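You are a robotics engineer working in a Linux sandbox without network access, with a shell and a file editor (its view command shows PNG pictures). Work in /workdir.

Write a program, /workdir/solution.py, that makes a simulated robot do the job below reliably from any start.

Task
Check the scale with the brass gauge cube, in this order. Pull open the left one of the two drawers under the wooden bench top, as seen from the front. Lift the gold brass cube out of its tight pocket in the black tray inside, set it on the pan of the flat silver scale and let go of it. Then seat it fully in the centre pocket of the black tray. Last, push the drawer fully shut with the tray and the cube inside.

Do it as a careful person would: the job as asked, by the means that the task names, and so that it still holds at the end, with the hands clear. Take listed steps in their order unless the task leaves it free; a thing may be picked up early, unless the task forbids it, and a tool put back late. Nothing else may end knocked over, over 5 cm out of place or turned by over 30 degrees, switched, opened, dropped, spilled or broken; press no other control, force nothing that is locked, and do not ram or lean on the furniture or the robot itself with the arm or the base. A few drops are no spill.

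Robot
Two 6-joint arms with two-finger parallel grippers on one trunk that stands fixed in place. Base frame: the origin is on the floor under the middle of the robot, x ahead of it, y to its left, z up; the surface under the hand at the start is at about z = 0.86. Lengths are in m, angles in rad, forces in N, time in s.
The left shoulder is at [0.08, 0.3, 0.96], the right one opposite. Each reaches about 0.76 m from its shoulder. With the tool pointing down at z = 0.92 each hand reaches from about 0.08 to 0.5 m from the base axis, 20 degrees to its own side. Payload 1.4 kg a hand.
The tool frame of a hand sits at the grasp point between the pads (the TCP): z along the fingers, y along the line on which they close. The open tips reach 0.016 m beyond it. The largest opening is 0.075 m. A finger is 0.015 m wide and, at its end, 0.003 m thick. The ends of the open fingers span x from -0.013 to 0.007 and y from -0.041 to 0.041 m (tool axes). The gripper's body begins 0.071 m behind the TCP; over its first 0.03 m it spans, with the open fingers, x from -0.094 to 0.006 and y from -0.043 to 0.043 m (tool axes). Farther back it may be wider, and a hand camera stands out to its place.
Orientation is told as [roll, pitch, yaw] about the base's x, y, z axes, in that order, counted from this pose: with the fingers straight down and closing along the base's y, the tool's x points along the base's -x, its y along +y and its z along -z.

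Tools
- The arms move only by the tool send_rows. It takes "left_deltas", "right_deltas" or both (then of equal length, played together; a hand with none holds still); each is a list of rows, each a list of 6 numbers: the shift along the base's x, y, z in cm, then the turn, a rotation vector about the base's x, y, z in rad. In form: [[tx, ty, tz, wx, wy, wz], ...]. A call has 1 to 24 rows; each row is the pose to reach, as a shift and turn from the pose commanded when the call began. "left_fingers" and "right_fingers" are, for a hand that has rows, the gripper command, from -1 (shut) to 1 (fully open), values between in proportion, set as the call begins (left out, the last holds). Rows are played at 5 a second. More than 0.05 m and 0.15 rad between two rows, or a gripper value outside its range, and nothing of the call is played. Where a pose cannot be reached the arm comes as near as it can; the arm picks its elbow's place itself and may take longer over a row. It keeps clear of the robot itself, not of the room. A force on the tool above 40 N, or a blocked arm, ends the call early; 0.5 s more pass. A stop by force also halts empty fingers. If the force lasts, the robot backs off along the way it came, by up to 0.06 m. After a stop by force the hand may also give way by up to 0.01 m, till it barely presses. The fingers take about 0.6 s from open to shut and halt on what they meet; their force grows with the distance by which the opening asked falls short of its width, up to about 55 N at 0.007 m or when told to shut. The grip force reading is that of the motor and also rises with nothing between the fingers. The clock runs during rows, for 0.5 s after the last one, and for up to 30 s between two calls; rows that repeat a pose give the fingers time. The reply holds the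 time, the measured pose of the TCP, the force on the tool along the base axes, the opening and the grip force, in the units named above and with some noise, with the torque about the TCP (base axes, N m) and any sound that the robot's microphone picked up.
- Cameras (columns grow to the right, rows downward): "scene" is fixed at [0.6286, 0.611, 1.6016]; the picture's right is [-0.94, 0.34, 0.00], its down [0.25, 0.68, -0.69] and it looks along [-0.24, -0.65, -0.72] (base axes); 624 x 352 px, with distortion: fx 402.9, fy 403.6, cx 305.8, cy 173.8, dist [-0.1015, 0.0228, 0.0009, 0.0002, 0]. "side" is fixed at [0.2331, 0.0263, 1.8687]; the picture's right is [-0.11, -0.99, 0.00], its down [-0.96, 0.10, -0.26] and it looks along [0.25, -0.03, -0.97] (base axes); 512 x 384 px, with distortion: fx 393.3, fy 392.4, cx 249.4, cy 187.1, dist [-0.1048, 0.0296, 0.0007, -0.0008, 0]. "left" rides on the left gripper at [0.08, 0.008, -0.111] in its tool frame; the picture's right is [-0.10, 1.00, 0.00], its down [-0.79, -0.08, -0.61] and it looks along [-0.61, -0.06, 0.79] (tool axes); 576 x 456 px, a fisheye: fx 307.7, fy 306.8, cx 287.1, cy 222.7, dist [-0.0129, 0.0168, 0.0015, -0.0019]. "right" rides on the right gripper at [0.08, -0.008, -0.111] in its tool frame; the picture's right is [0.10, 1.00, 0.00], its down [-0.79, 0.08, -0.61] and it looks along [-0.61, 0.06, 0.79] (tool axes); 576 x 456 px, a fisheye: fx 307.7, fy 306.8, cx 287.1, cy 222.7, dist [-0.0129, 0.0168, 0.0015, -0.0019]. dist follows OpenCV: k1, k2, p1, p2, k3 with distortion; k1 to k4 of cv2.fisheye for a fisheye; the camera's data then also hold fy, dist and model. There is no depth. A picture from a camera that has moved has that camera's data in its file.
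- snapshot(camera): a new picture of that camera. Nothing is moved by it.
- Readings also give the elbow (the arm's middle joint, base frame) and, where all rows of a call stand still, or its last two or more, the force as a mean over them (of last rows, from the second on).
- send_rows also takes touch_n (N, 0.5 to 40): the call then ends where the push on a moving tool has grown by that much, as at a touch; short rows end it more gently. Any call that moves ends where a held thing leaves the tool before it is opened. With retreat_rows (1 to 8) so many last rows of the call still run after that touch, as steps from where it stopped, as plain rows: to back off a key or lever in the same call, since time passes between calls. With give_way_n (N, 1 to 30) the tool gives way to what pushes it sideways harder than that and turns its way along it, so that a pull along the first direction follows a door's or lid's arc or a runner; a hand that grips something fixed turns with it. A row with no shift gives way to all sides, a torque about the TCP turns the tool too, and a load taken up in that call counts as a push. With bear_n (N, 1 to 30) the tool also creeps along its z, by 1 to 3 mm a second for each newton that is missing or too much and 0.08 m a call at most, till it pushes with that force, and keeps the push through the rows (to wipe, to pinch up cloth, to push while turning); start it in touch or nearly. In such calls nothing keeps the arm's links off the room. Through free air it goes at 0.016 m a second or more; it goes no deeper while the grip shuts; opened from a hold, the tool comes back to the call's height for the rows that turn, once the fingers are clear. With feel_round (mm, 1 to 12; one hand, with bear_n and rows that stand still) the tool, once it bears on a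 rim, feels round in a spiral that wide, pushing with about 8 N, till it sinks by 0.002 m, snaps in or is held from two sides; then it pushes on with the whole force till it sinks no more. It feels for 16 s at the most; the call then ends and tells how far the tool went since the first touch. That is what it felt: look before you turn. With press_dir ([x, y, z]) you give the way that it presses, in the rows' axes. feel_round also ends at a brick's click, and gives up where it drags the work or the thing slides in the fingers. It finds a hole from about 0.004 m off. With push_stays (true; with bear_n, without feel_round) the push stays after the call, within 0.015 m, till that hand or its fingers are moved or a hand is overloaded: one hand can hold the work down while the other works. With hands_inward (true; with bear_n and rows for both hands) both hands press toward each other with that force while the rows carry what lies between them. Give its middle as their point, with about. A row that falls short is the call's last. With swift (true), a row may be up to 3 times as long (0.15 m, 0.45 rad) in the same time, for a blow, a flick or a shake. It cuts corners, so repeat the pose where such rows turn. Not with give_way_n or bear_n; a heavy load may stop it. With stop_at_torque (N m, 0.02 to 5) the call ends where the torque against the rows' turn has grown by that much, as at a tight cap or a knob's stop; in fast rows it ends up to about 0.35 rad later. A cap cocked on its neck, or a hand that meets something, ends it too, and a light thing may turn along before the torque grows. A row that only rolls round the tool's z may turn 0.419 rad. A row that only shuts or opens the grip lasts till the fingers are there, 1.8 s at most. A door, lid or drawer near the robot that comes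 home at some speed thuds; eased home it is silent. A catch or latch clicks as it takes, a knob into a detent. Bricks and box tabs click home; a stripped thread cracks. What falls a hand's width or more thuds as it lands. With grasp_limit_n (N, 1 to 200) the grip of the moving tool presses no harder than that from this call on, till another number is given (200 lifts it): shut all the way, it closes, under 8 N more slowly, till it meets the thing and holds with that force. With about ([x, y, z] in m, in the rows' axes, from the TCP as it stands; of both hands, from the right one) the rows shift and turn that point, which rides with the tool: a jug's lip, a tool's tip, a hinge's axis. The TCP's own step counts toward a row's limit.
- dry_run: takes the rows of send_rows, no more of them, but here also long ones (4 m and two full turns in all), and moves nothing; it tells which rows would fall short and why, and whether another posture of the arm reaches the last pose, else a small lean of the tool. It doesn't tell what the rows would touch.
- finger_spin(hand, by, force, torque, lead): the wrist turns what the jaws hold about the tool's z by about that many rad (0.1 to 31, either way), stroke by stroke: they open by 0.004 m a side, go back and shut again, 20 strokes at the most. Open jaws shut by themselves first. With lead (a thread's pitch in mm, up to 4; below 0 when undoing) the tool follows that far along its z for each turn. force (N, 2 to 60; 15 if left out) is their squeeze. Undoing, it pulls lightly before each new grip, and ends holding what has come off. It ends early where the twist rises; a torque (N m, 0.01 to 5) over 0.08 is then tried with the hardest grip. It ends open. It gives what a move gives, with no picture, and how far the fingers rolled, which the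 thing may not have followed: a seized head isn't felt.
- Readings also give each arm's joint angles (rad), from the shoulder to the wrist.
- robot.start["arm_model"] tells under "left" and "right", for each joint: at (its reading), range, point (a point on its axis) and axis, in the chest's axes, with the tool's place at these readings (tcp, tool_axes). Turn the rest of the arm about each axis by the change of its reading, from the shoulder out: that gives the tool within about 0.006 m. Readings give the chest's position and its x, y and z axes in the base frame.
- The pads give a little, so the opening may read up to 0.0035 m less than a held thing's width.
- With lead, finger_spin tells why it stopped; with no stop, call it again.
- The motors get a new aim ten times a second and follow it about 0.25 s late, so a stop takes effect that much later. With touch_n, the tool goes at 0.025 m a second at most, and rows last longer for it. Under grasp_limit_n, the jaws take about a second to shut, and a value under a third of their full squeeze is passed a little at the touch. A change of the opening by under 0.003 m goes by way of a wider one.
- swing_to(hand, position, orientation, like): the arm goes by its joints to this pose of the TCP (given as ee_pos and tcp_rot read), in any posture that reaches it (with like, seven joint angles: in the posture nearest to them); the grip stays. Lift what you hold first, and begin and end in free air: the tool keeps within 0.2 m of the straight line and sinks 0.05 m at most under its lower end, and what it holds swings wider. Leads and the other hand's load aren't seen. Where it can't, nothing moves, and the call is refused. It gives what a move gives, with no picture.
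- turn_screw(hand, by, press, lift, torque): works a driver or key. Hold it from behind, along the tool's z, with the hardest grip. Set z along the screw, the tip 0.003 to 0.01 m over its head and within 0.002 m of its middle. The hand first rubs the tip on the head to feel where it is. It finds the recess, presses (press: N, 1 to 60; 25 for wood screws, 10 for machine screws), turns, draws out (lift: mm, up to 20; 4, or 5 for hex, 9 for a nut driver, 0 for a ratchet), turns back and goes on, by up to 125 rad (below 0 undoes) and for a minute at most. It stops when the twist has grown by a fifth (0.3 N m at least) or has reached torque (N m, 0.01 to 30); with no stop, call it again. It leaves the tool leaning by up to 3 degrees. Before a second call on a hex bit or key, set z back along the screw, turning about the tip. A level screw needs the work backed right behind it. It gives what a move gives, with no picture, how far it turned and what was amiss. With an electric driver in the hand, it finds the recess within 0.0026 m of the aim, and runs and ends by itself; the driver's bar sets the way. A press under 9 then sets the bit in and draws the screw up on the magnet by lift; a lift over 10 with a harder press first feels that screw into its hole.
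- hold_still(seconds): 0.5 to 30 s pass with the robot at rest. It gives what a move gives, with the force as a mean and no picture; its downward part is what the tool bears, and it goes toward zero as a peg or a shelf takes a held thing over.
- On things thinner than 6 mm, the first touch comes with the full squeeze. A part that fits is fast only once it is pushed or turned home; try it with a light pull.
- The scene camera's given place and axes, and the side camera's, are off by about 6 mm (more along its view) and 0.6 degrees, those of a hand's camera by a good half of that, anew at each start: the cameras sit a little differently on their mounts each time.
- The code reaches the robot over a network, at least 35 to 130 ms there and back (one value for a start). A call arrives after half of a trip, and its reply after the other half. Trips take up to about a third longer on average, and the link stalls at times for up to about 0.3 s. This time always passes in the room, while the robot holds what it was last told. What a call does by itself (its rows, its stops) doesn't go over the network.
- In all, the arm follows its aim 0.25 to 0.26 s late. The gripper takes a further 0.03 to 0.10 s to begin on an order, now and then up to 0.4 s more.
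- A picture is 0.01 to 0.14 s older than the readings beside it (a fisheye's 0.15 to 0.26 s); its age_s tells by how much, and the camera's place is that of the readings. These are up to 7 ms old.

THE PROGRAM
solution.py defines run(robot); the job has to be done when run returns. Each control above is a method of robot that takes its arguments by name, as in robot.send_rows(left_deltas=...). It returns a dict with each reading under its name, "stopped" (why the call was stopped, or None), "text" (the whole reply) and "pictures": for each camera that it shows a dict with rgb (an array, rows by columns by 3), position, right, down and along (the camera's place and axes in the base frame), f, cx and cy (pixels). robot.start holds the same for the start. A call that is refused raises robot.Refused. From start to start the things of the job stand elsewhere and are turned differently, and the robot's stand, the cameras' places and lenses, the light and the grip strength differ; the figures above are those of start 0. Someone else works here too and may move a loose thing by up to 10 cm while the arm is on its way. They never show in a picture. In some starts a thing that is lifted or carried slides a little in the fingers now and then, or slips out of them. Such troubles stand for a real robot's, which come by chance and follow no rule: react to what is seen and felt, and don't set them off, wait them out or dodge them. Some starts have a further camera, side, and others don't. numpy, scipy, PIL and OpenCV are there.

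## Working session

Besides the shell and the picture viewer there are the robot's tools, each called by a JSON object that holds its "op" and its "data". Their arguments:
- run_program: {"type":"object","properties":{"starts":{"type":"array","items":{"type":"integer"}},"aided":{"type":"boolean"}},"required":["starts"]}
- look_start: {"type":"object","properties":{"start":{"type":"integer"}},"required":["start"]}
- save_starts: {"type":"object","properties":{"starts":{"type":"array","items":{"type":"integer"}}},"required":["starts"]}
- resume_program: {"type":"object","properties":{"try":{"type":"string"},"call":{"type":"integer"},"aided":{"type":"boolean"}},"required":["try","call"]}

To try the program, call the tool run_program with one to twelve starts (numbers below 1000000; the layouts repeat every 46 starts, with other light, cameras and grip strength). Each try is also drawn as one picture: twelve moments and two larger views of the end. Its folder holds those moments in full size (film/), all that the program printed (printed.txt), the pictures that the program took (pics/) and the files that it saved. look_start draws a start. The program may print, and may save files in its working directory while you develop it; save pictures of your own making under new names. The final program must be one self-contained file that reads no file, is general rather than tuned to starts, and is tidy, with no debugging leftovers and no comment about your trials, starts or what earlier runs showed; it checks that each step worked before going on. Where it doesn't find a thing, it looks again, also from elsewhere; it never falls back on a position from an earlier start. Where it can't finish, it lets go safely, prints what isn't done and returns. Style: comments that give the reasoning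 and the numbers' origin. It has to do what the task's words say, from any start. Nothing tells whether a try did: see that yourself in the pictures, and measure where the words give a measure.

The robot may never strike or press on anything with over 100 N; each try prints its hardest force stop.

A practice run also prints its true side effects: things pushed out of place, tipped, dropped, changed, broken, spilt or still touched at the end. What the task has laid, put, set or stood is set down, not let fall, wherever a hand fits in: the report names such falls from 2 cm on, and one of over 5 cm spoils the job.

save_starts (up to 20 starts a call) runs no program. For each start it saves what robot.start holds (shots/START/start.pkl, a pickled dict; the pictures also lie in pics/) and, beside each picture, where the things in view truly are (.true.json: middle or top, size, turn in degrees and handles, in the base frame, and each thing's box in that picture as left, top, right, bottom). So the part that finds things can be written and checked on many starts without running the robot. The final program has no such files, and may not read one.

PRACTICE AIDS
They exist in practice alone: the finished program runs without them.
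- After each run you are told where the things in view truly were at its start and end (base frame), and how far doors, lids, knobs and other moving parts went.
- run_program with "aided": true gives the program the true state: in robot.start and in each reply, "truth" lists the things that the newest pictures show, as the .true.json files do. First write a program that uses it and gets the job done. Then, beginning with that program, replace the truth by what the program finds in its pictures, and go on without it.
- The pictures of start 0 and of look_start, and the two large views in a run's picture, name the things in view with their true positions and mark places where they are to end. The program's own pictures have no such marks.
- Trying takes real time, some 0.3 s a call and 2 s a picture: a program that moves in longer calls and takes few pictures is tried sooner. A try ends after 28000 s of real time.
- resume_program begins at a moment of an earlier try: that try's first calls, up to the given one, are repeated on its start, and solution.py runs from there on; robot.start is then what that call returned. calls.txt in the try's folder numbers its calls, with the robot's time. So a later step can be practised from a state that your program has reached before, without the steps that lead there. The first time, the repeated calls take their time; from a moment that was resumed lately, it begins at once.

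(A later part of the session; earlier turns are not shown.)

```bash
cd /workdir && cat src/50_room.py src/60_motion.py src/70_plan.py
```

```text
# ---------------------------------------------------------------------------
# Obstacles
# ---------------------------------------------------------------------------

# Boxes as (low corner, high corner).  The robot's own: shoulder beam, column and mast.
BEAM_FRONT = 0.167
TRUNK = [((-0.07, -0.425, 0.81), (BEAM_FRONT, 0.425, 0.89)),
         ((-0.07, -0.07, 0), (0.07, 0.07, 0.81)), ((-0.06, -0.03, 0.89), (0.0, 0.03, 2.0))]
# The bench: its top, what is under it, the second drawer's handle, and the tall
# instruments along its back.
BENCH = [((BENCH_EDGE, -1.2, SLAB_BOTTOM), (0.8, BENCH_LEFT_END, BENCH_TOP)),
         ((PANEL_FRONT, -1.2, 0), (0.8, BENCH_LEFT_END, SLAB_BOTTOM)),
         ((-0.006, -0.78, 0.745), (PANEL_FRONT, -0.64, 0.77)),
         ((0.28, -1.2, BENCH_TOP), (0.8, BENCH_LEFT_END, 1.4))]
DRAWER = [((PANEL_FRONT, -0.35, PANEL_BOTTOM), (PANEL_BACK, 0.35, PANEL_TOP)),
          ((PANEL_BACK, -0.34, PANEL_BOTTOM), (0.55, -DRAWER_HALF_WIDTH, WALL_TOP)),
          ((PANEL_BACK, DRAWER_HALF_WIDTH, PANEL_BOTTOM), (0.55, 0.34, WALL_TOP)),
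          ((PANEL_BACK, -0.34, PANEL_BOTTOM), (0.55, 0.34, DRAWER_FLOOR))]
HANDLE = [((-0.006, -0.07, 0.745), (PANEL_FRONT, 0.07, 0.77))]
# The tray is as high as the cubes in it, and the scale as its button.
TRAY = [((-TRAY_SIDE / 2, -TRAY_SIDE / 2, -TRAY_THICKNESS),
         (TRAY_SIDE / 2, TRAY_SIDE / 2, CUBE - POCKET_DEPTH))]
SCALE = [((-SCALE_SIZE[0] / 2, -SCALE_SIZE[1] / 2, BENCH_TOP - SCALE_TOP),
          (SCALE_SIZE[0] / 2, SCALE_SIZE[1] / 2, 0.003))]


def distance(points, boxes):
    """From each point to the nearest box; negative inside one."""
    nearest = np.inf
    for low, high in boxes:
        x, y, z = (np.maximum(a - points[..., i], points[..., i] - b)
                   for i, (a, b) in enumerate(zip(low, high)))
        outside = np.sqrt(np.maximum(x, 0) ** 2 + np.maximum(y, 0) ** 2 + np.maximum(z, 0) ** 2)
        nearest = np.minimum(nearest, outside + np.minimum(np.maximum(np.maximum(x, y), z), 0))
    return nearest


def widest_opening(bench):
    """How far the drawer can come out before its front meets the robot's shoulder beam."""
    out = np.arange(0, DRAWER_TRAVEL - 0.005, 0.005)
    rim = np.linspace((PANEL_FRONT, -0.335, PANEL_TOP), (PANEL_FRONT, 0.335, PANEL_TOP), 15)
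    free = bench.place(rim - out[:, None, None] * FORWARD)[..., 0].min(1) > BEAM_FRONT
    return out[max(np.cumprod(free).sum() - 1, 0)]


class Stand:
    """The tray or the scale: a flat thing for the cube to stand on, by which a hand also
    takes its bearings.  Its top, the cube's foot on it and the ground round it are heights."""

    def __init__(self, name, find, boxes, top, foot, ground):
        self.name, self.find, self.boxes = name, find, boxes
        self.top, self.foot, self.ground = top, foot, ground
        self.pose, self.lost = None, True

    def put(self, pose):
        self.pose, self.lost = upright([*pose.p[:2], self.top], pose.yaw), False

    def footing(self, point):
        """The height at which a cube at this point stands."""
        if self.pose is not None and distance(self.pose.local(point) * [1, 1, 0], self.boxes) < 0:
            return self.foot
        return self.ground


class Room:
    """What is known of the workplace.  Places of things are kept in the bench's frame."""

    def __init__(self):
        self.opening = 0.0
        self.tray = Stand("tray", find_tray, TRAY, TRAY_TOP, TRAY_TOP - POCKET_DEPTH, DRAWER_FLOOR)
        self.scale = Stand("scale", find_scale, SCALE, SCALE_TOP, SCALE_TOP, BENCH_TOP)
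        self.cube = None
        self.arms = []

    def stand_near(self, point):
        return self.scale if point[2] > SLAB_BOTTOM else self.tray

    def slide_to(self, opening):
        """Note a new opening of the drawer; what lies in it goes along."""
        by, self.opening = (self.opening - opening) * FORWARD, opening
        if self.tray.pose is not None:
            self.tray.pose = self.tray.pose.shifted(by)
        if self.cube is not None and self.cube.p[2] < SLAB_BOTTOM:
            self.cube = self.cube.shifted(by)

    def clearance(self, arm, joints, gap, working=False, opening=None):
        """The least distance of the arm from anything, for each set of joint angles.
        At work, the fingertips may touch, and the fingers may go between the cubes."""
        middles, radii = balls(arm.side, joints, gap, arm.lean)
        on_bench = arm.bench.local(middles)
        opening = np.asarray(self.opening if opening is None else opening)
        in_drawer = on_bench + opening[..., None, None] * FORWARD
        # The controller keeps a centimetre or so from the trunk by itself.
        found = [distance(middles, TRUNK) - 0.01, distance(on_bench, BENCH + self.clutter()),
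                 distance(in_drawer, DRAWER)]
        fine = [distance(in_drawer, HANDLE)]
        for stand, group in ((self.tray, fine), (self.scale, found)):
            if stand.pose is not None:
                group.append(distance(stand.pose.local(on_bench), stand.boxes))
        found = np.min(found, 0)
        first = FINGERS if working else 0
        found[..., first:] = np.minimum(found, np.min(fine, 0))[..., first:]
        return (found - radii)[..., TIPS if working else 0:].min(-1)

    def clutter(self):
        """Hand tools up to 0.09 m high may lie on the top, except right beside the scale."""
        spans = [(-1.2, BENCH_LEFT_END)]
        if self.scale.pose is not None:
            middle = self.scale.pose.p[1]
            spans = [(-1.2, middle - 0.22), (middle + 0.33, BENCH_LEFT_END)]
        return [((0.0, low, BENCH_TOP), (0.8, high, BENCH_TOP + 0.09)) for low, high in spans]

    def in_sight(self, eye, points):
        """Whether points show from eye, past the drawer's rim and the edge of the top."""
        def at(height):
            share = (height - points[..., 2:]) / np.maximum((eye - points)[..., 2:], 1e-3)
            return points + np.clip(share, 0, 1) * (eye - points)

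        return (points[..., 2] > SLAB_BOTTOM) | (
            (at(PANEL_TOP)[..., 0] > PANEL_BACK - self.opening)
            & (abs(at(WALL_TOP)[..., 1]) < DRAWER_HALF_WIDTH)
            & (np.maximum(at(SLAB_BOTTOM), at(BENCH_TOP))[..., 0] < BENCH_EDGE))

    def open_spots(self):
        """Places all over the drawer's floor and the front of the top, 0.04 m apart."""
        return np.array(
            [(x, y, DRAWER_FLOOR) for x in np.arange(PANEL_BACK - self.opening + 0.02, 0.08, 0.04)
             for y in np.arange(-0.3, 0.31, 0.04)]
            + [(x, y, BENCH_TOP) for x in np.arange(0, 0.25, 0.04)
               for y in np.arange(-0.5, 0.31, 0.04)])

    def overhang(self, points):
        """How far points lie outside the ground plan of the open drawer and the top behind it."""
        side = DRAWER_HALF_WIDTH - 0.04
        plan = [((PANEL_BACK - self.opening + 0.04, -side, 0), (0.8, side, 2)),
                ((BENCH_EDGE + 0.04, -1.2, 0), (0.8, side, 2))]
        return np.maximum(distance(points, plan), 0)

# ---------------------------------------------------------------------------
# Moving
# ---------------------------------------------------------------------------

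FULL_GAP = 0.075
SAG = 0.01 * UP  # the tool usually rests so far under its command


class Trouble(Exception):
    """A step did not work out; its caller may look again and retry."""


def backing(R):
    """The way to back off from work: halfway between upward and along the fingers."""
    return unit(UP - R[..., 2])


class Arm:
    """One arm.  Its pose and aim, and the goals of its moves, are in terms of its readings.
    The tool truly lies some millimetres and some degrees off those: the first is taken up
    in where this arm places the bench, and the second in its lean."""

    def __init__(self, robot, side, room):
        self.robot, self.side, self.room = robot, side, room
        self.bench = upright((2, 0, 0))  # out of reach, until it is found
        self.lean = np.eye(3)
        self.clicks = 0
        self.read(robot.start)
        self.aim = self.pose
        picture = robot.start["pictures"][side]
        self.mount = self.camera_pose(picture).inverse() @ self.pose
        # Folded up at its own side, it is out of the other arm's way.
        self.rest = Pose(np.array([0.24, 0.44 * SIGN[side], 1.1]),
                         pointing(0.65 * SIGN[side], 35 * DEG))
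        self.random = np.random.default_rng(0)
        room.arms.append(self)

    @staticmethod
    def camera_pose(picture):
        axes = np.array([picture[name] for name in ("right", "down", "along")], float)
        return Pose(np.array(picture["position"], float), turn(turn_vector(axes.T)))

    def read(self, reply):
        R = Rotation.from_euler("xyz", reply[self.side + "_tcp_rot"]).as_matrix() @ TOOL_DOWN
        self.pose = Pose(np.array(reply[self.side + "_ee_pos"], float), R)
        self.gap = reply[self.side + "_finger_gap"]

    @property
    def joints(self):
        return joints_for(self.side, *self.pose)[0]

    @property
    def other(self):
        return next(arm for arm in self.room.arms if arm is not self)

    def bounds(self):
        middles, radii = balls(self.side, self.joints, self.gap, self.lean)
        return (middles - radii[:, None]).min(0), (middles + radii[:, None]).max(0)

    @property
    def tool(self):
        """The tool's true pose in the bench's frame."""
        return Pose(self.bench.local(self.pose.p), (self.lean @ self.bench.R).T @ self.pose.R)

    def reading(self, tool):
        """What the readings say when the tool has this pose in the bench's frame."""
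        return Pose(self.bench.place(tool.p), self.lean @ self.bench.R @ tool.R)

    def adopt(self, tool):
        """Take the tool to have this pose in the bench's frame just now."""
        self.bench = self.bench.shifted(self.pose.p - self.bench.place(tool.p))
        self.lean = self.pose.R @ (self.bench.R @ tool.R).T

    def look(self):
        """A picture from the hand, told in the bench's frame."""
        time.sleep(0.4)  # a picture is up to 0.26 s old, and the arm has only just stopped
        picture = self.robot.snapshot(camera=self.side)["pictures"][self.side]
        self.pose = self.camera_pose(picture) @ self.mount
        view = View(picture, self.pose, self.gap)
        view.refer_to(self.pose @ self.tool.inverse())
        return view

    def within_reach(self, pose):
        joints, room = joints_for(self.side, *pose)
        if room > 0.02:
            return pose
        straighter = max(JOINT_LOW[2] + 0.02 - joints[2], 0)
        joints = joints - straighter / 2 * np.array([0, 1, 0, 1, 0, 0])
        return Pose(*chain(self.side, np.clip(joints, JOINT_LOW + 0.02, JOINT_HIGH - 0.02))[:2])

    def follow(self, poses, gap=None, **options):
        """Play poses, five a second.  Tells whether the arm got through them."""
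        if gap is not None:
            options[self.side + "_fingers"] = float(np.clip(2 * gap / FULL_GAP - 1, -1, 1))
        for first in range(0, len(poses), 24):
            part = poses[first:first + 24]
            rows = [np.r_[100 * (p - self.aim.p), turn_vector(R @ self.aim.R.T)].tolist()
                    for p, R in part]
            try:
                reply = self.robot.send_rows(**{self.side + "_deltas": rows}, **options)
            except self.robot.Refused as refusal:
                raise Trouble(f"a move was refused ({refusal})") from None
            self.read(reply)
            self.clicks += "click" in reply["text"]
            if reply["stopped"] or "out of reach" in reply["text"]:
                self.aim = self.pose  # the command now lies about where the tool got to
                return False
            self.aim = part[-1]
        return True

    def line(self, *goals, step=0.02, **options):
        """Command straight ways through goals, in rows of at most step (m) and 0.12 rad."""
        poses = [self.aim]
        for goal in map(self.within_reach, goals):
            start = poses[-1]
            shift, spin = goal.p - start.p, turn_vector(goal.R @ start.R.T)
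            count = 1 + int(max(np.linalg.norm(shift) / step, np.linalg.norm(spin) / 0.12))
            poses += [Pose(start.p + share * shift, turn(share * spin) @ start.R)
                      for share in np.arange(1, count + 1) / count]
        return self.follow(poses[1:], **options)

    def grip(self, gap, rows=4, **options):
        self.follow([self.aim] * rows, gap, **options)

    def press(self, way, force, within=0.1):
        """Creep along way, by this much at most, until a catch clicks, or the tool stands still
        and bears on something with this much more force than before."""
        start, clicks = self.pose.p, self.clicks
        while (self.pose.p - start) @ way < within:
            before = self.pose.p
            self.follow([self.aim] * 6, bear_n=force, press_dir=way.tolist())
            self.aim = self.pose
            if (self.pose.p - before) @ way < 0.0015 or self.clicks > clicks:
                return
        raise Trouble(f"the {self.side} hand met nothing where it pressed")

    def withdraw(self, by):
        self.nudge(self.pose.shifted(by * backing(self.pose.R)))

    def lift(self, by):
        """Rise by about so much.  The first centimetres of command may only undo the joints'
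        friction, and a straight move would come out crooked, so the shoulder alone does it."""
        goal, lever = self.pose.p[2] + by, np.linalg.norm((self.pose.p - SHOULDER[self.side])[:2])
        for _ in range(7):
            if self.pose.p[2] < goal - 0.002:
                joints = joints_for(self.side, *self.aim)[0]
                joints[1] -= max(goal - self.pose.p[2], 0.006) / lever
                if not self.line(Pose(*chain(self.side, joints)[:2]), step=0.005):
                    raise Trouble(f"the {self.side} hand was stopped as it rose")

    def nudge(self, goal, step=0.01, **options):
        """Move by what is missing to goal.  Friction and sag hold the tool off its command;
        that lead is kept, within 0.022 m and 0.1 rad of the usual, which also bounds any push."""
        lead, twist = self.aim.p - self.pose.p - SAG, turn_vector(self.aim.R @ self.pose.R.T)
        lead *= min(1, 0.022 / max(np.linalg.norm(lead), 1e-9))
        twist *= min(1, 0.1 / max(np.linalg.norm(twist), 1e-9))
        return self.line(Pose(goal.p + SAG + lead, turn(twist) @ goal.R), step=step, **options)

    def haul(self, goal):
        """Draw a load on to goal, letting the command lead by as much as that takes, and
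        then ease off, so that the hand does not spring away when it lets go."""
        for _ in range(2):
            missing = goal - self.pose.p
            if np.linalg.norm(missing) < 0.005 or not self.line(self.aim.shifted(missing)):
                break
        self.line(self.aim.shifted((self.pose.p - self.aim.p) * [0.7, 0.7, 0]))

    def shove(self, ways, by):
        """Move at least so far along each of the columns of ways.  It takes several steps, as
        friction swallows the first centimetres of command."""
        start = self.pose.p
        for _ in range(5):
            missing = np.maximum(by - (self.pose.p - start) @ ways, 0)
            if missing.max() < 0.001:
                break
            missing *= np.clip(missing.max(), 0.004, 0.008) / missing.max()
            if not self.line(self.aim.shifted(ways @ missing), step=0.003):
                break

    def settle(self, goal, tolerance=0.002, rounds=3, **options):
        for _ in range(rounds):
            if not self.nudge(goal, **options):
                return False
            if np.linalg.norm(goal.p - self.pose.p) < tolerance:
                break
        return True

    def route(self, goal, gap, loaded):
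        """Joint angles at the corners of a short way to goal that keeps off the obstacles:
        two corners between its ends are drawn at random, ever nearer the best so far."""
        start, (end, room) = joints_for(self.side, *self.aim)[0], joints_for(self.side, *goal)
        if room < -0.4:
            raise Trouble(f"a place is out of the {self.side} arm's reach")
        end = joints_for(self.side, *self.within_reach(goal))[0]
        best = np.linspace(start, end, 4)
        for spread in (0, 0.5, 0.3, 0.2, 0.1, 0.05):
            ways = np.tile(best, (150 if spread else 1, 1, 1))
            ways[1:, 1:3] = np.clip(ways[1:, 1:3] + spread * (
                self.random.normal(size=(len(ways) - 1, 1, 6))
                + 0.6 * self.random.normal(size=(len(ways) - 1, 2, 6))),
                JOINT_LOW + 0.1, JOINT_HIGH - 0.1)
            joints = np.concatenate([np.linspace(ways[:, i], ways[:, i + 1], 12, axis=1)
                                     for i in range(3)], 1)
            P = chain(self.side, joints)[0]
            steps = (np.linalg.norm(np.diff(P, axis=1), axis=-1)
                     + 0.1 * np.linalg.norm(np.diff(joints, axis=1), axis=-1))
            middles, radii = balls(self.side, joints, gap, self.lean)
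            clear = np.minimum(self.room.clearance(self, joints, gap),
                               (distance(middles, [self.other.bounds()]) - radii).min(-1))
            # The readings may be 0.02 m off, so coming within 0.05 m begins to cost.
            toll = 1 + (np.maximum(0.05 - clear, 0) / 0.01) ** 2 + 200 * (clear < 0)
            if loaded:  # carry low, over a surface, and rather not over the other cubes
                load = self.bench.local(P)
                beside = distance(self.room.tray.pose.local(load) * [1, 1, 0], TRAY)
                toll += (300 * self.room.overhang(load) + 10 * np.maximum(P[..., 2] - SCALE_TOP, 0)
                         + 50 * np.clip(0.03 - beside, 0, 0.04))
            choice = np.argmin(np.sum(steps * (toll[:, 1:] + toll[:, :-1]), 1))
            best, clear = ways[choice], clear[choice]
            if not spread and not loaded and clear.min() > 0.045:
                break
        if clear.min() < min(clear[0], clear[-1], 0.015) - 0.01:
            raise Trouble(f"the {self.side} arm finds no free way")
        return best

    def swing(self, corners_, step, gap=None):
        """Go through joint angles in rows of at most step (m) and 0.13 rad."""
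        fine = np.vstack([np.linspace(a, b, 200) for a, b in zip(corners_, corners_[1:])])
        P, R, _ = chain(self.side, fine)
        turns = np.linalg.norm(turn_vector(R[1:] @ np.swapaxes(R[:-1], 1, 2)), axis=-1)
        rows = np.cumsum(np.maximum(np.linalg.norm(np.diff(P, axis=0), axis=-1) / step,
                                    turns / 0.13))
        picks = np.searchsorted(rows, np.linspace(0, rows[-1], int(rows[-1]) + 2)[1:-1]) + 1
        return self.follow([Pose(P[i], R[i]) for i in [*picks, -1]], gap)

    def travel(self, goal, gap=None, loaded=False):
        """Go to goal round the obstacles."""
        if np.linalg.norm(self.aim.p - self.pose.p) > 0.02:
            self.aim = self.pose  # pressing has moved the command by an untold amount
        for _ in range(3):
            way = self.route(goal, max(self.gap, gap or 0), loaded)
            if self.swing(way, 0.025 if loaded else 0.04, gap):
                return
            if loaded and self.gap < CUBE / 2:
                raise Trouble("the cube has slipped out of the fingers")
        raise Trouble(f"the {self.side} arm was stopped on its way")

    @property
    def parked(self):
        return np.linalg.norm(self.aim.p - self.rest.p) < 0.02

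    def park(self):
        if not self.parked:
            self.travel(self.rest)


# ---------------------------------------------------------------------------
# Choosing tool poses, in the bench's frame
# ---------------------------------------------------------------------------

EYE = np.array([0.08, 0.0, -0.111])     # a hand's camera in its tool's frame
SIGHT = np.array([-0.31, 0.0, 0.951])   # the middle of its view that the gripper leaves free
TIP = np.array([0.0, 0.0, 0.016])       # the ends of the fingers
HANDLE_GAP = 0.05
OUT_OF_THE_QUESTION = 1000              # as a cost


def vantage(arm, target, range_, tilt, unlike):
    """The cost of a tool pose, and that pose, from which the arm's camera sees target from
    about range_ away with the fingers near this tilt.  Given a heading unlike, it looks
    across that, and keeps more strictly to the tilt."""
    toward = np.arctan2(*(target - arm.bench.local(SHOULDER[arm.side]))[1::-1])
    headings, tilts, ranges = np.array(list(itertools.product(
        toward + np.arange(-90, 91, 15) * DEG, np.arange(-20, 61, 5) * DEG, (1, 1.15, 1.3, 1.5)))).T
    R = pointing(headings, tilts)
    P = target - (range_ * ranges)[:, None] * (R @ SIGHT) - R @ EYE
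    joints, room = joints_for(arm.side, *arm.reading(Pose(P, R)))
    clear = arm.room.clearance(arm, joints, FULL_GAP)
    around = target + corners((-0.06, -0.06, 0), (0.06, 0.06, 0))
    hidden = (~arm.room.in_sight(P + R @ EYE, target)
              + np.mean(~arm.room.in_sight((P + R @ EYE)[:, None], around), 1) / 3)
    cost = (abs(tilts - tilt) + 0.3 * abs(wrapped(headings)) + ranges + 3 * hidden
            + 10 * np.maximum(0.25 - room, 0) + 100 * np.maximum(0.05 - clear, 0))
    if unlike is not None:
        cost += np.cos(headings - unlike) ** 2 + 2 * abs(tilts - tilt)
    best = np.argmin(cost)
    return cost[best], Pose(P[best], R[best])


def plan_pull(arm):
    """The arm's best way to draw the handle out: (merit, tool poses).
    The jaws close on the bar from above and below, nearly level to pass under the top,
    and pivot down about it on the way so that the wrist stays off the trunk."""
    out = np.arange(0, widest_opening(arm.bench) + 0.005, 0.01)
    options = np.array(list(itertools.product(
        (-90, 90), range(-40, 41, 10), (70, 78, 86), (10, 20, 30, 45, 60), (-0.02, 0, 0.02))))
    roll, swivel, first, last = options.T[:4, :, None] * DEG
    aside = options[:, 4:]
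    tilt = first + (last - first) * np.clip((out - 0.03) / 0.35, 0, 1)
    R = pointing(0, tilt) @ about(2, roll) @ about(1, swivel)
    P = np.stack(np.broadcast_arrays(0.003 - out, aside, HANDLE_HEIGHT), -1)
    joints, room = joints_for(arm.side, *arm.reading(Pose(P, R)))
    before = joints_for(arm.side, *arm.reading(Pose(P[:, 0] - 0.1 * R[:, 0, :, 2], R[:, 0])))[1]
    # The pads reach 0.016 m beyond the TCP, so a grip 0.007 m short still holds.  If even that
    # seems out of reach, the nearest will do for a closer look.
    least = min(-0.14, room[:, 0].max() - 0.2)
    usable = np.flatnonzero((room[:, 0] > least) & (before > 0.1))
    if not len(usable):
        return -np.inf, []
    joints, room = joints[usable], room[usable]
    free = arm.room.clearance(arm, joints, 0.012, True, out) > 0.008
    count = np.cumprod(free & ((room > 0.15) | (out < 0.03)), 1).sum(1)
    under_top = arm.room.clearance(arm, joints[:, 0], HANDLE_GAP, True, 0.0)
    merit = (0.01 * count + 3 * np.minimum(under_top, 0.02)
             + 0.2 * np.minimum(room[:, 0], 0.3) + np.minimum(room[:, 0], 0)
             - (0.05 * abs(swivel) + 0.5 * abs(aside) + 0.02 * (first - last))[usable, 0])
    best = np.argmax(merit)
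    return merit[best], [Pose(p, r) for p, r in zip(P[usable[best]], R[usable[best]])][:count[best]]


def strain(arm, P, R, gap, opening=None):
    """What it costs to work at tool poses near obstacles or joint limits.
    The balls overstate the arm, and a grip a centimetre short still holds, so a
    slightly negative clearance or room is dear but not ruled out."""
    joints, room = joints_for(arm.side, *arm.reading(Pose(P, R)))
    clear, usable = np.full(room.shape, -0.01), room > -0.3
    if opening is not None:
        opening = np.broadcast_to(opening, room.shape)[usable]
    if usable.any():
        clear[usable] = arm.room.clearance(arm, joints[usable], gap, True, opening)
    shortfalls = ((0.03 - clear) / 0.01, (0.008 - clear) / 0.002, (0.3 - room) / 0.1, -room / 0.02)
    return sum(np.maximum(s, 0) ** 2 for s in shortfalls) + OUT_OF_THE_QUESTION * (clear < -0.006)


def best_way(costs, P, R):
    best = np.argmin(costs)
    return costs[best], [Pose(p, r) for p, r in zip(*(
        np.broadcast_to(a, P.shape[:2] + a.shape[2:])[best] for a in (P, R)))]


def plan_slide(arm, to):
    """The arm's best way to move the drawer by its rim, where the handle is too near the
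    trunk: (cost, tool poses, the first and the last above the rim)."""
    out = np.r_[arm.room.opening, np.linspace(arm.room.opening, to, 5), to]
    rise = np.array([0.05, 0, 0, 0, 0, 0, 0.05]) - 0.012
    grips = [(x, side * (DRAWER_HALF_WIDTH + 0.005), WALL_TOP, heading, tilt)
             for x in np.arange(0.1, 0.36, 0.02) for side in (1, -1) for heading in (0, 180)
             for tilt in (0, 15, 30, 45)]
    grips += [((PANEL_FRONT + PANEL_BACK) / 2, y, PANEL_TOP, heading, tilt)
              for y in np.arange(-0.28, 0.29, 0.04) for heading in (-90, 90)
              for tilt in (0, 15, 30)]
    grips = np.array(grips)[:, None]
    P = grips[..., :3] - out[:, None] * FORWARD + rise[:, None] * UP
    R = pointing(grips[..., 3] * DEG, grips[..., 4] * DEG)
    return best_way(strain(arm, P, R, FULL_GAP, out).max(1) + grips[:, 0, 4] / 60, P, R)


def plan_push(arm, opening):
    """The arm's best way to push the drawer shut with its closed fingertips, beside the
    handle: (cost, tool poses, the first two in front of the panel).
    The fingers start steep, between the trunk and the panel, and end flat, under the top."""
    out = np.r_[opening + 0.03, opening + 0.03, np.linspace(opening, 0, 12)]
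    options = np.array(list(itertools.product((-90, 0, 90), (-30, 0, 30), (5, 20, 40, 60), (60, 75),
                                              (-0.3, -0.21, -0.12, 0.12, 0.21, 0.3))))
    roll, heading, first, last = options.T[:4, :, None] * DEG
    R = pointing(heading, last + (first - last) * np.minimum(out / opening, 1)) @ about(2, roll)
    tips = np.stack(np.broadcast_arrays(PANEL_FRONT - out, options[:, 4:], 0.775), -1)
    tips[:, 0, 2] += 0.07
    P = tips - R @ TIP
    costs = strain(arm, P, R, 0.0, np.minimum(out - 0.02, opening))
    turning = (abs(heading) + 0.5 * (last - first))[:, 0]
    return best_way(costs.max(1) + costs.mean(1) + turning, P, R)
```

```bash
cd /workdir && cat src/72_transfer.py src/90_run.py
```

```text
# Carrying the cube.  The arms reach the pan only with the fingers tilted, often further
# than there is room for in the drawer.  A cube set down somewhat aslant rocks flat when
# let go; where that is not enough, it rests on the drawer's floor for a new grip.

TILTS = np.arange(-8, 69, 4) * DEG
WORK_GAP = 0.046                        # 0.01 m to spare on either side of the cube
HOLD = np.array([-0.003, 0.0, 0.006])   # the middle of the pads' ends, in the tool's frame
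STAND_OFF = 0.11                        # a hand first looks from here, as it may be 0.04 m off
POCKET_SLANT = 16 * DEG                 # of the cube, as it enters the pocket corner first
POCKET_ROLL = 11 * DEG
TIP_RISE = 0.011                        # of the fingertips over the cube's foot


def gripping(middle, heading, tilt):
    """Tool places and axes for a grip on a standing cube."""
    R = pointing(heading, tilt)
    below = np.asarray(0.01 * (np.cos(tilt) + abs(np.sin(tilt))))  # lowest tip, from HOLD
    return middle - R @ HOLD + UP * (below[..., None] + TIP_RISE - CUBE / 2), R


def tipped(cube, slant, side=0):
    """A standing cube's pose, tipped back by slant on one lower edge or, if it is also
    rolled to its left (side 1) or right (-1), on one corner."""
    corner = CUBE / 2 * np.array([-np.sign(slant), side, -1])
    return cube @ pivoted(corner, about(0, -side * POCKET_ROLL) @ about(1, -slant))


def grip_tilt(held):
    """The fingers' tilt at which a cube with this pose in the tool's frame is upright."""
    return np.arctan2(-held.R[0, 2], -held.R[2, 2])


class Sites:
    """Poses (bench frame) at which the cube may stand, with the cost of each, and the
    effort of a grip there by [arm, site, face, tilt]."""

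    def __init__(self, room, cubes, costs=0.0, exact=False):
        self.cubes, self.exact = cubes, exact
        self.costs = costs + np.zeros(len(cubes))
        self.headings = np.array([cube.yaw for cube in cubes])[:, None] + np.arange(4) * np.pi / 2
        middles = np.array([cube.p for cube in cubes])[:, None, None]
        P, R = gripping(middles, self.headings[..., None], TILTS)
        self.effort = np.array([np.max([strain(arm, P + back * backing(R), R, WORK_GAP)
                                        for back in (0, 0.035, 0.07, STAND_OFF)], 0)
                                for arm in room.arms])
        # The more the fingers tilt, the flatter the camera looks and the worse it judges range.
        self.effort += (np.maximum(TILTS, 0) / ((15 if exact else 60) * DEG)) ** 2
        # The drawer's rim must not hide the cube, and had better not hide what is round it.
        feet, eyes = middles - CUBE / 2 * UP, P + R @ EYE + 0.06 * backing(R)
        around = feet[..., None, :] + corners((-0.06, -0.06, 0), (0.06, 0.06, 0))
        self.effort += (30 * ~room.in_sight(eyes, feet)
                        + 4 * np.mean(~room.in_sight(eyes[..., None, :], around), -1))

    def setting(self, arm, held):
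        """The cost, by [site, face, tilt], of setting down a cube gripped at tilt held."""
        aslant = abs(TILTS - held)
        amiss = (aslant - POCKET_SLANT) / (6.5 * DEG) if self.exact else aslant / (29 * DEG)
        return (self.effort[arm] + self.costs[:, None, None] + 6 * amiss ** 2
                + OUT_OF_THE_QUESTION * (abs(amiss) > 1))

    def taking(self, onward):
        """The cost, by [arm, site, face, tilt], of taking the cube on to one of onward."""
        later = [[min(sites.setting(arm, held).min() for sites in onward) for held in TILTS]
                 for arm in range(2)]
        return self.effort + np.array(later)[:, None, None]

    def leading_to(self, onward):
        self.costs = self.costs + self.taking(onward).min((0, 2, 3))
        return self


def pocket(tray):
    """The pose of a cube seated in the tray's centre pocket."""
    return tray @ upright(UP * (CUBE / 2 - POCKET_DEPTH))


def resting_sites(room, random):
    """Spots on the drawer's floor, clear of its walls and of the tray."""
    spots = random.uniform([PANEL_BACK - room.opening + 0.06, -DRAWER_HALF_WIDTH + 0.06, 0],
                           [BENCH_EDGE - 0.05, DRAWER_HALF_WIDTH - 0.06, 0], (150, 3))
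    spots += UP * (DRAWER_FLOOR + CUBE / 2)
    apart = distance(room.tray.pose.local(spots), TRAY)
    ranks = abs(apart - 0.09) + random.uniform(0, 0.2, len(spots)) + (apart < 0.05)
    chosen = np.argsort(ranks)[:60]
    return Sites(room, [upright(spots[i], random.uniform(0, np.pi / 2)) for i in chosen],
                 2.5 + 3 * apart[chosen] + OUT_OF_THE_QUESTION * (apart[chosen] < 0.05))


def destinations(room, weighed):
    """Where the cube may go next, each site priced with all that has to follow it."""
    random = np.random.default_rng(0)
    rests = resting_sites(room, random)
    onward = [Sites(room, [pocket(room.tray.pose)], exact=True)]
    onward.append(copy.copy(rests).leading_to(onward))
    if weighed:
        return onward
    # The cube's middle stays 0.023 m inside the pan's edge, and nearer its middle is better.
    spots = np.array(list(itertools.product(
        (-0.05, -0.035, -0.02, 0), (-0.04, -0.02, 0, 0.02, 0.04), np.arange(0, 90, 15) * DEG)))
    pan = Sites(room, [room.scale.pose @ upright(PAN_MIDDLE + [x, y, CUBE / 2], yaw)
                       for x, y, yaw in spots], (spots[:, 0] ** 2 + spots[:, 1] ** 2) / 0.04 ** 2)
    onward = [pan.leading_to(onward)]
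    return onward + [rests.leading_to(onward)]


def cheapest(costs):
    return np.unravel_index(np.argmin(costs), costs.shape)


def run(robot):
    job = Job(robot)
    steps = [("open the left drawer", job.open_drawer, 4),
             ("set the cube on the scale", lambda: job.move_cube(weighed=False), 12),
             ("seat the cube in the centre pocket", lambda: job.move_cube(weighed=True), 16),
             ("shut the drawer", job.shut_drawer, 3)]
    try:
        while steps:
            job.persist(*steps[0][1:])
            print(f"Done: {steps.pop(0)[0]}.")
    except Trouble as trouble:
        print(f"Not done, since {trouble}: " + "; ".join(step[0] for step in steps) + ".")
    try:
        job.let_go()
    except Trouble as trouble:
        print(f"The arms are not folded away: {trouble}.")
```

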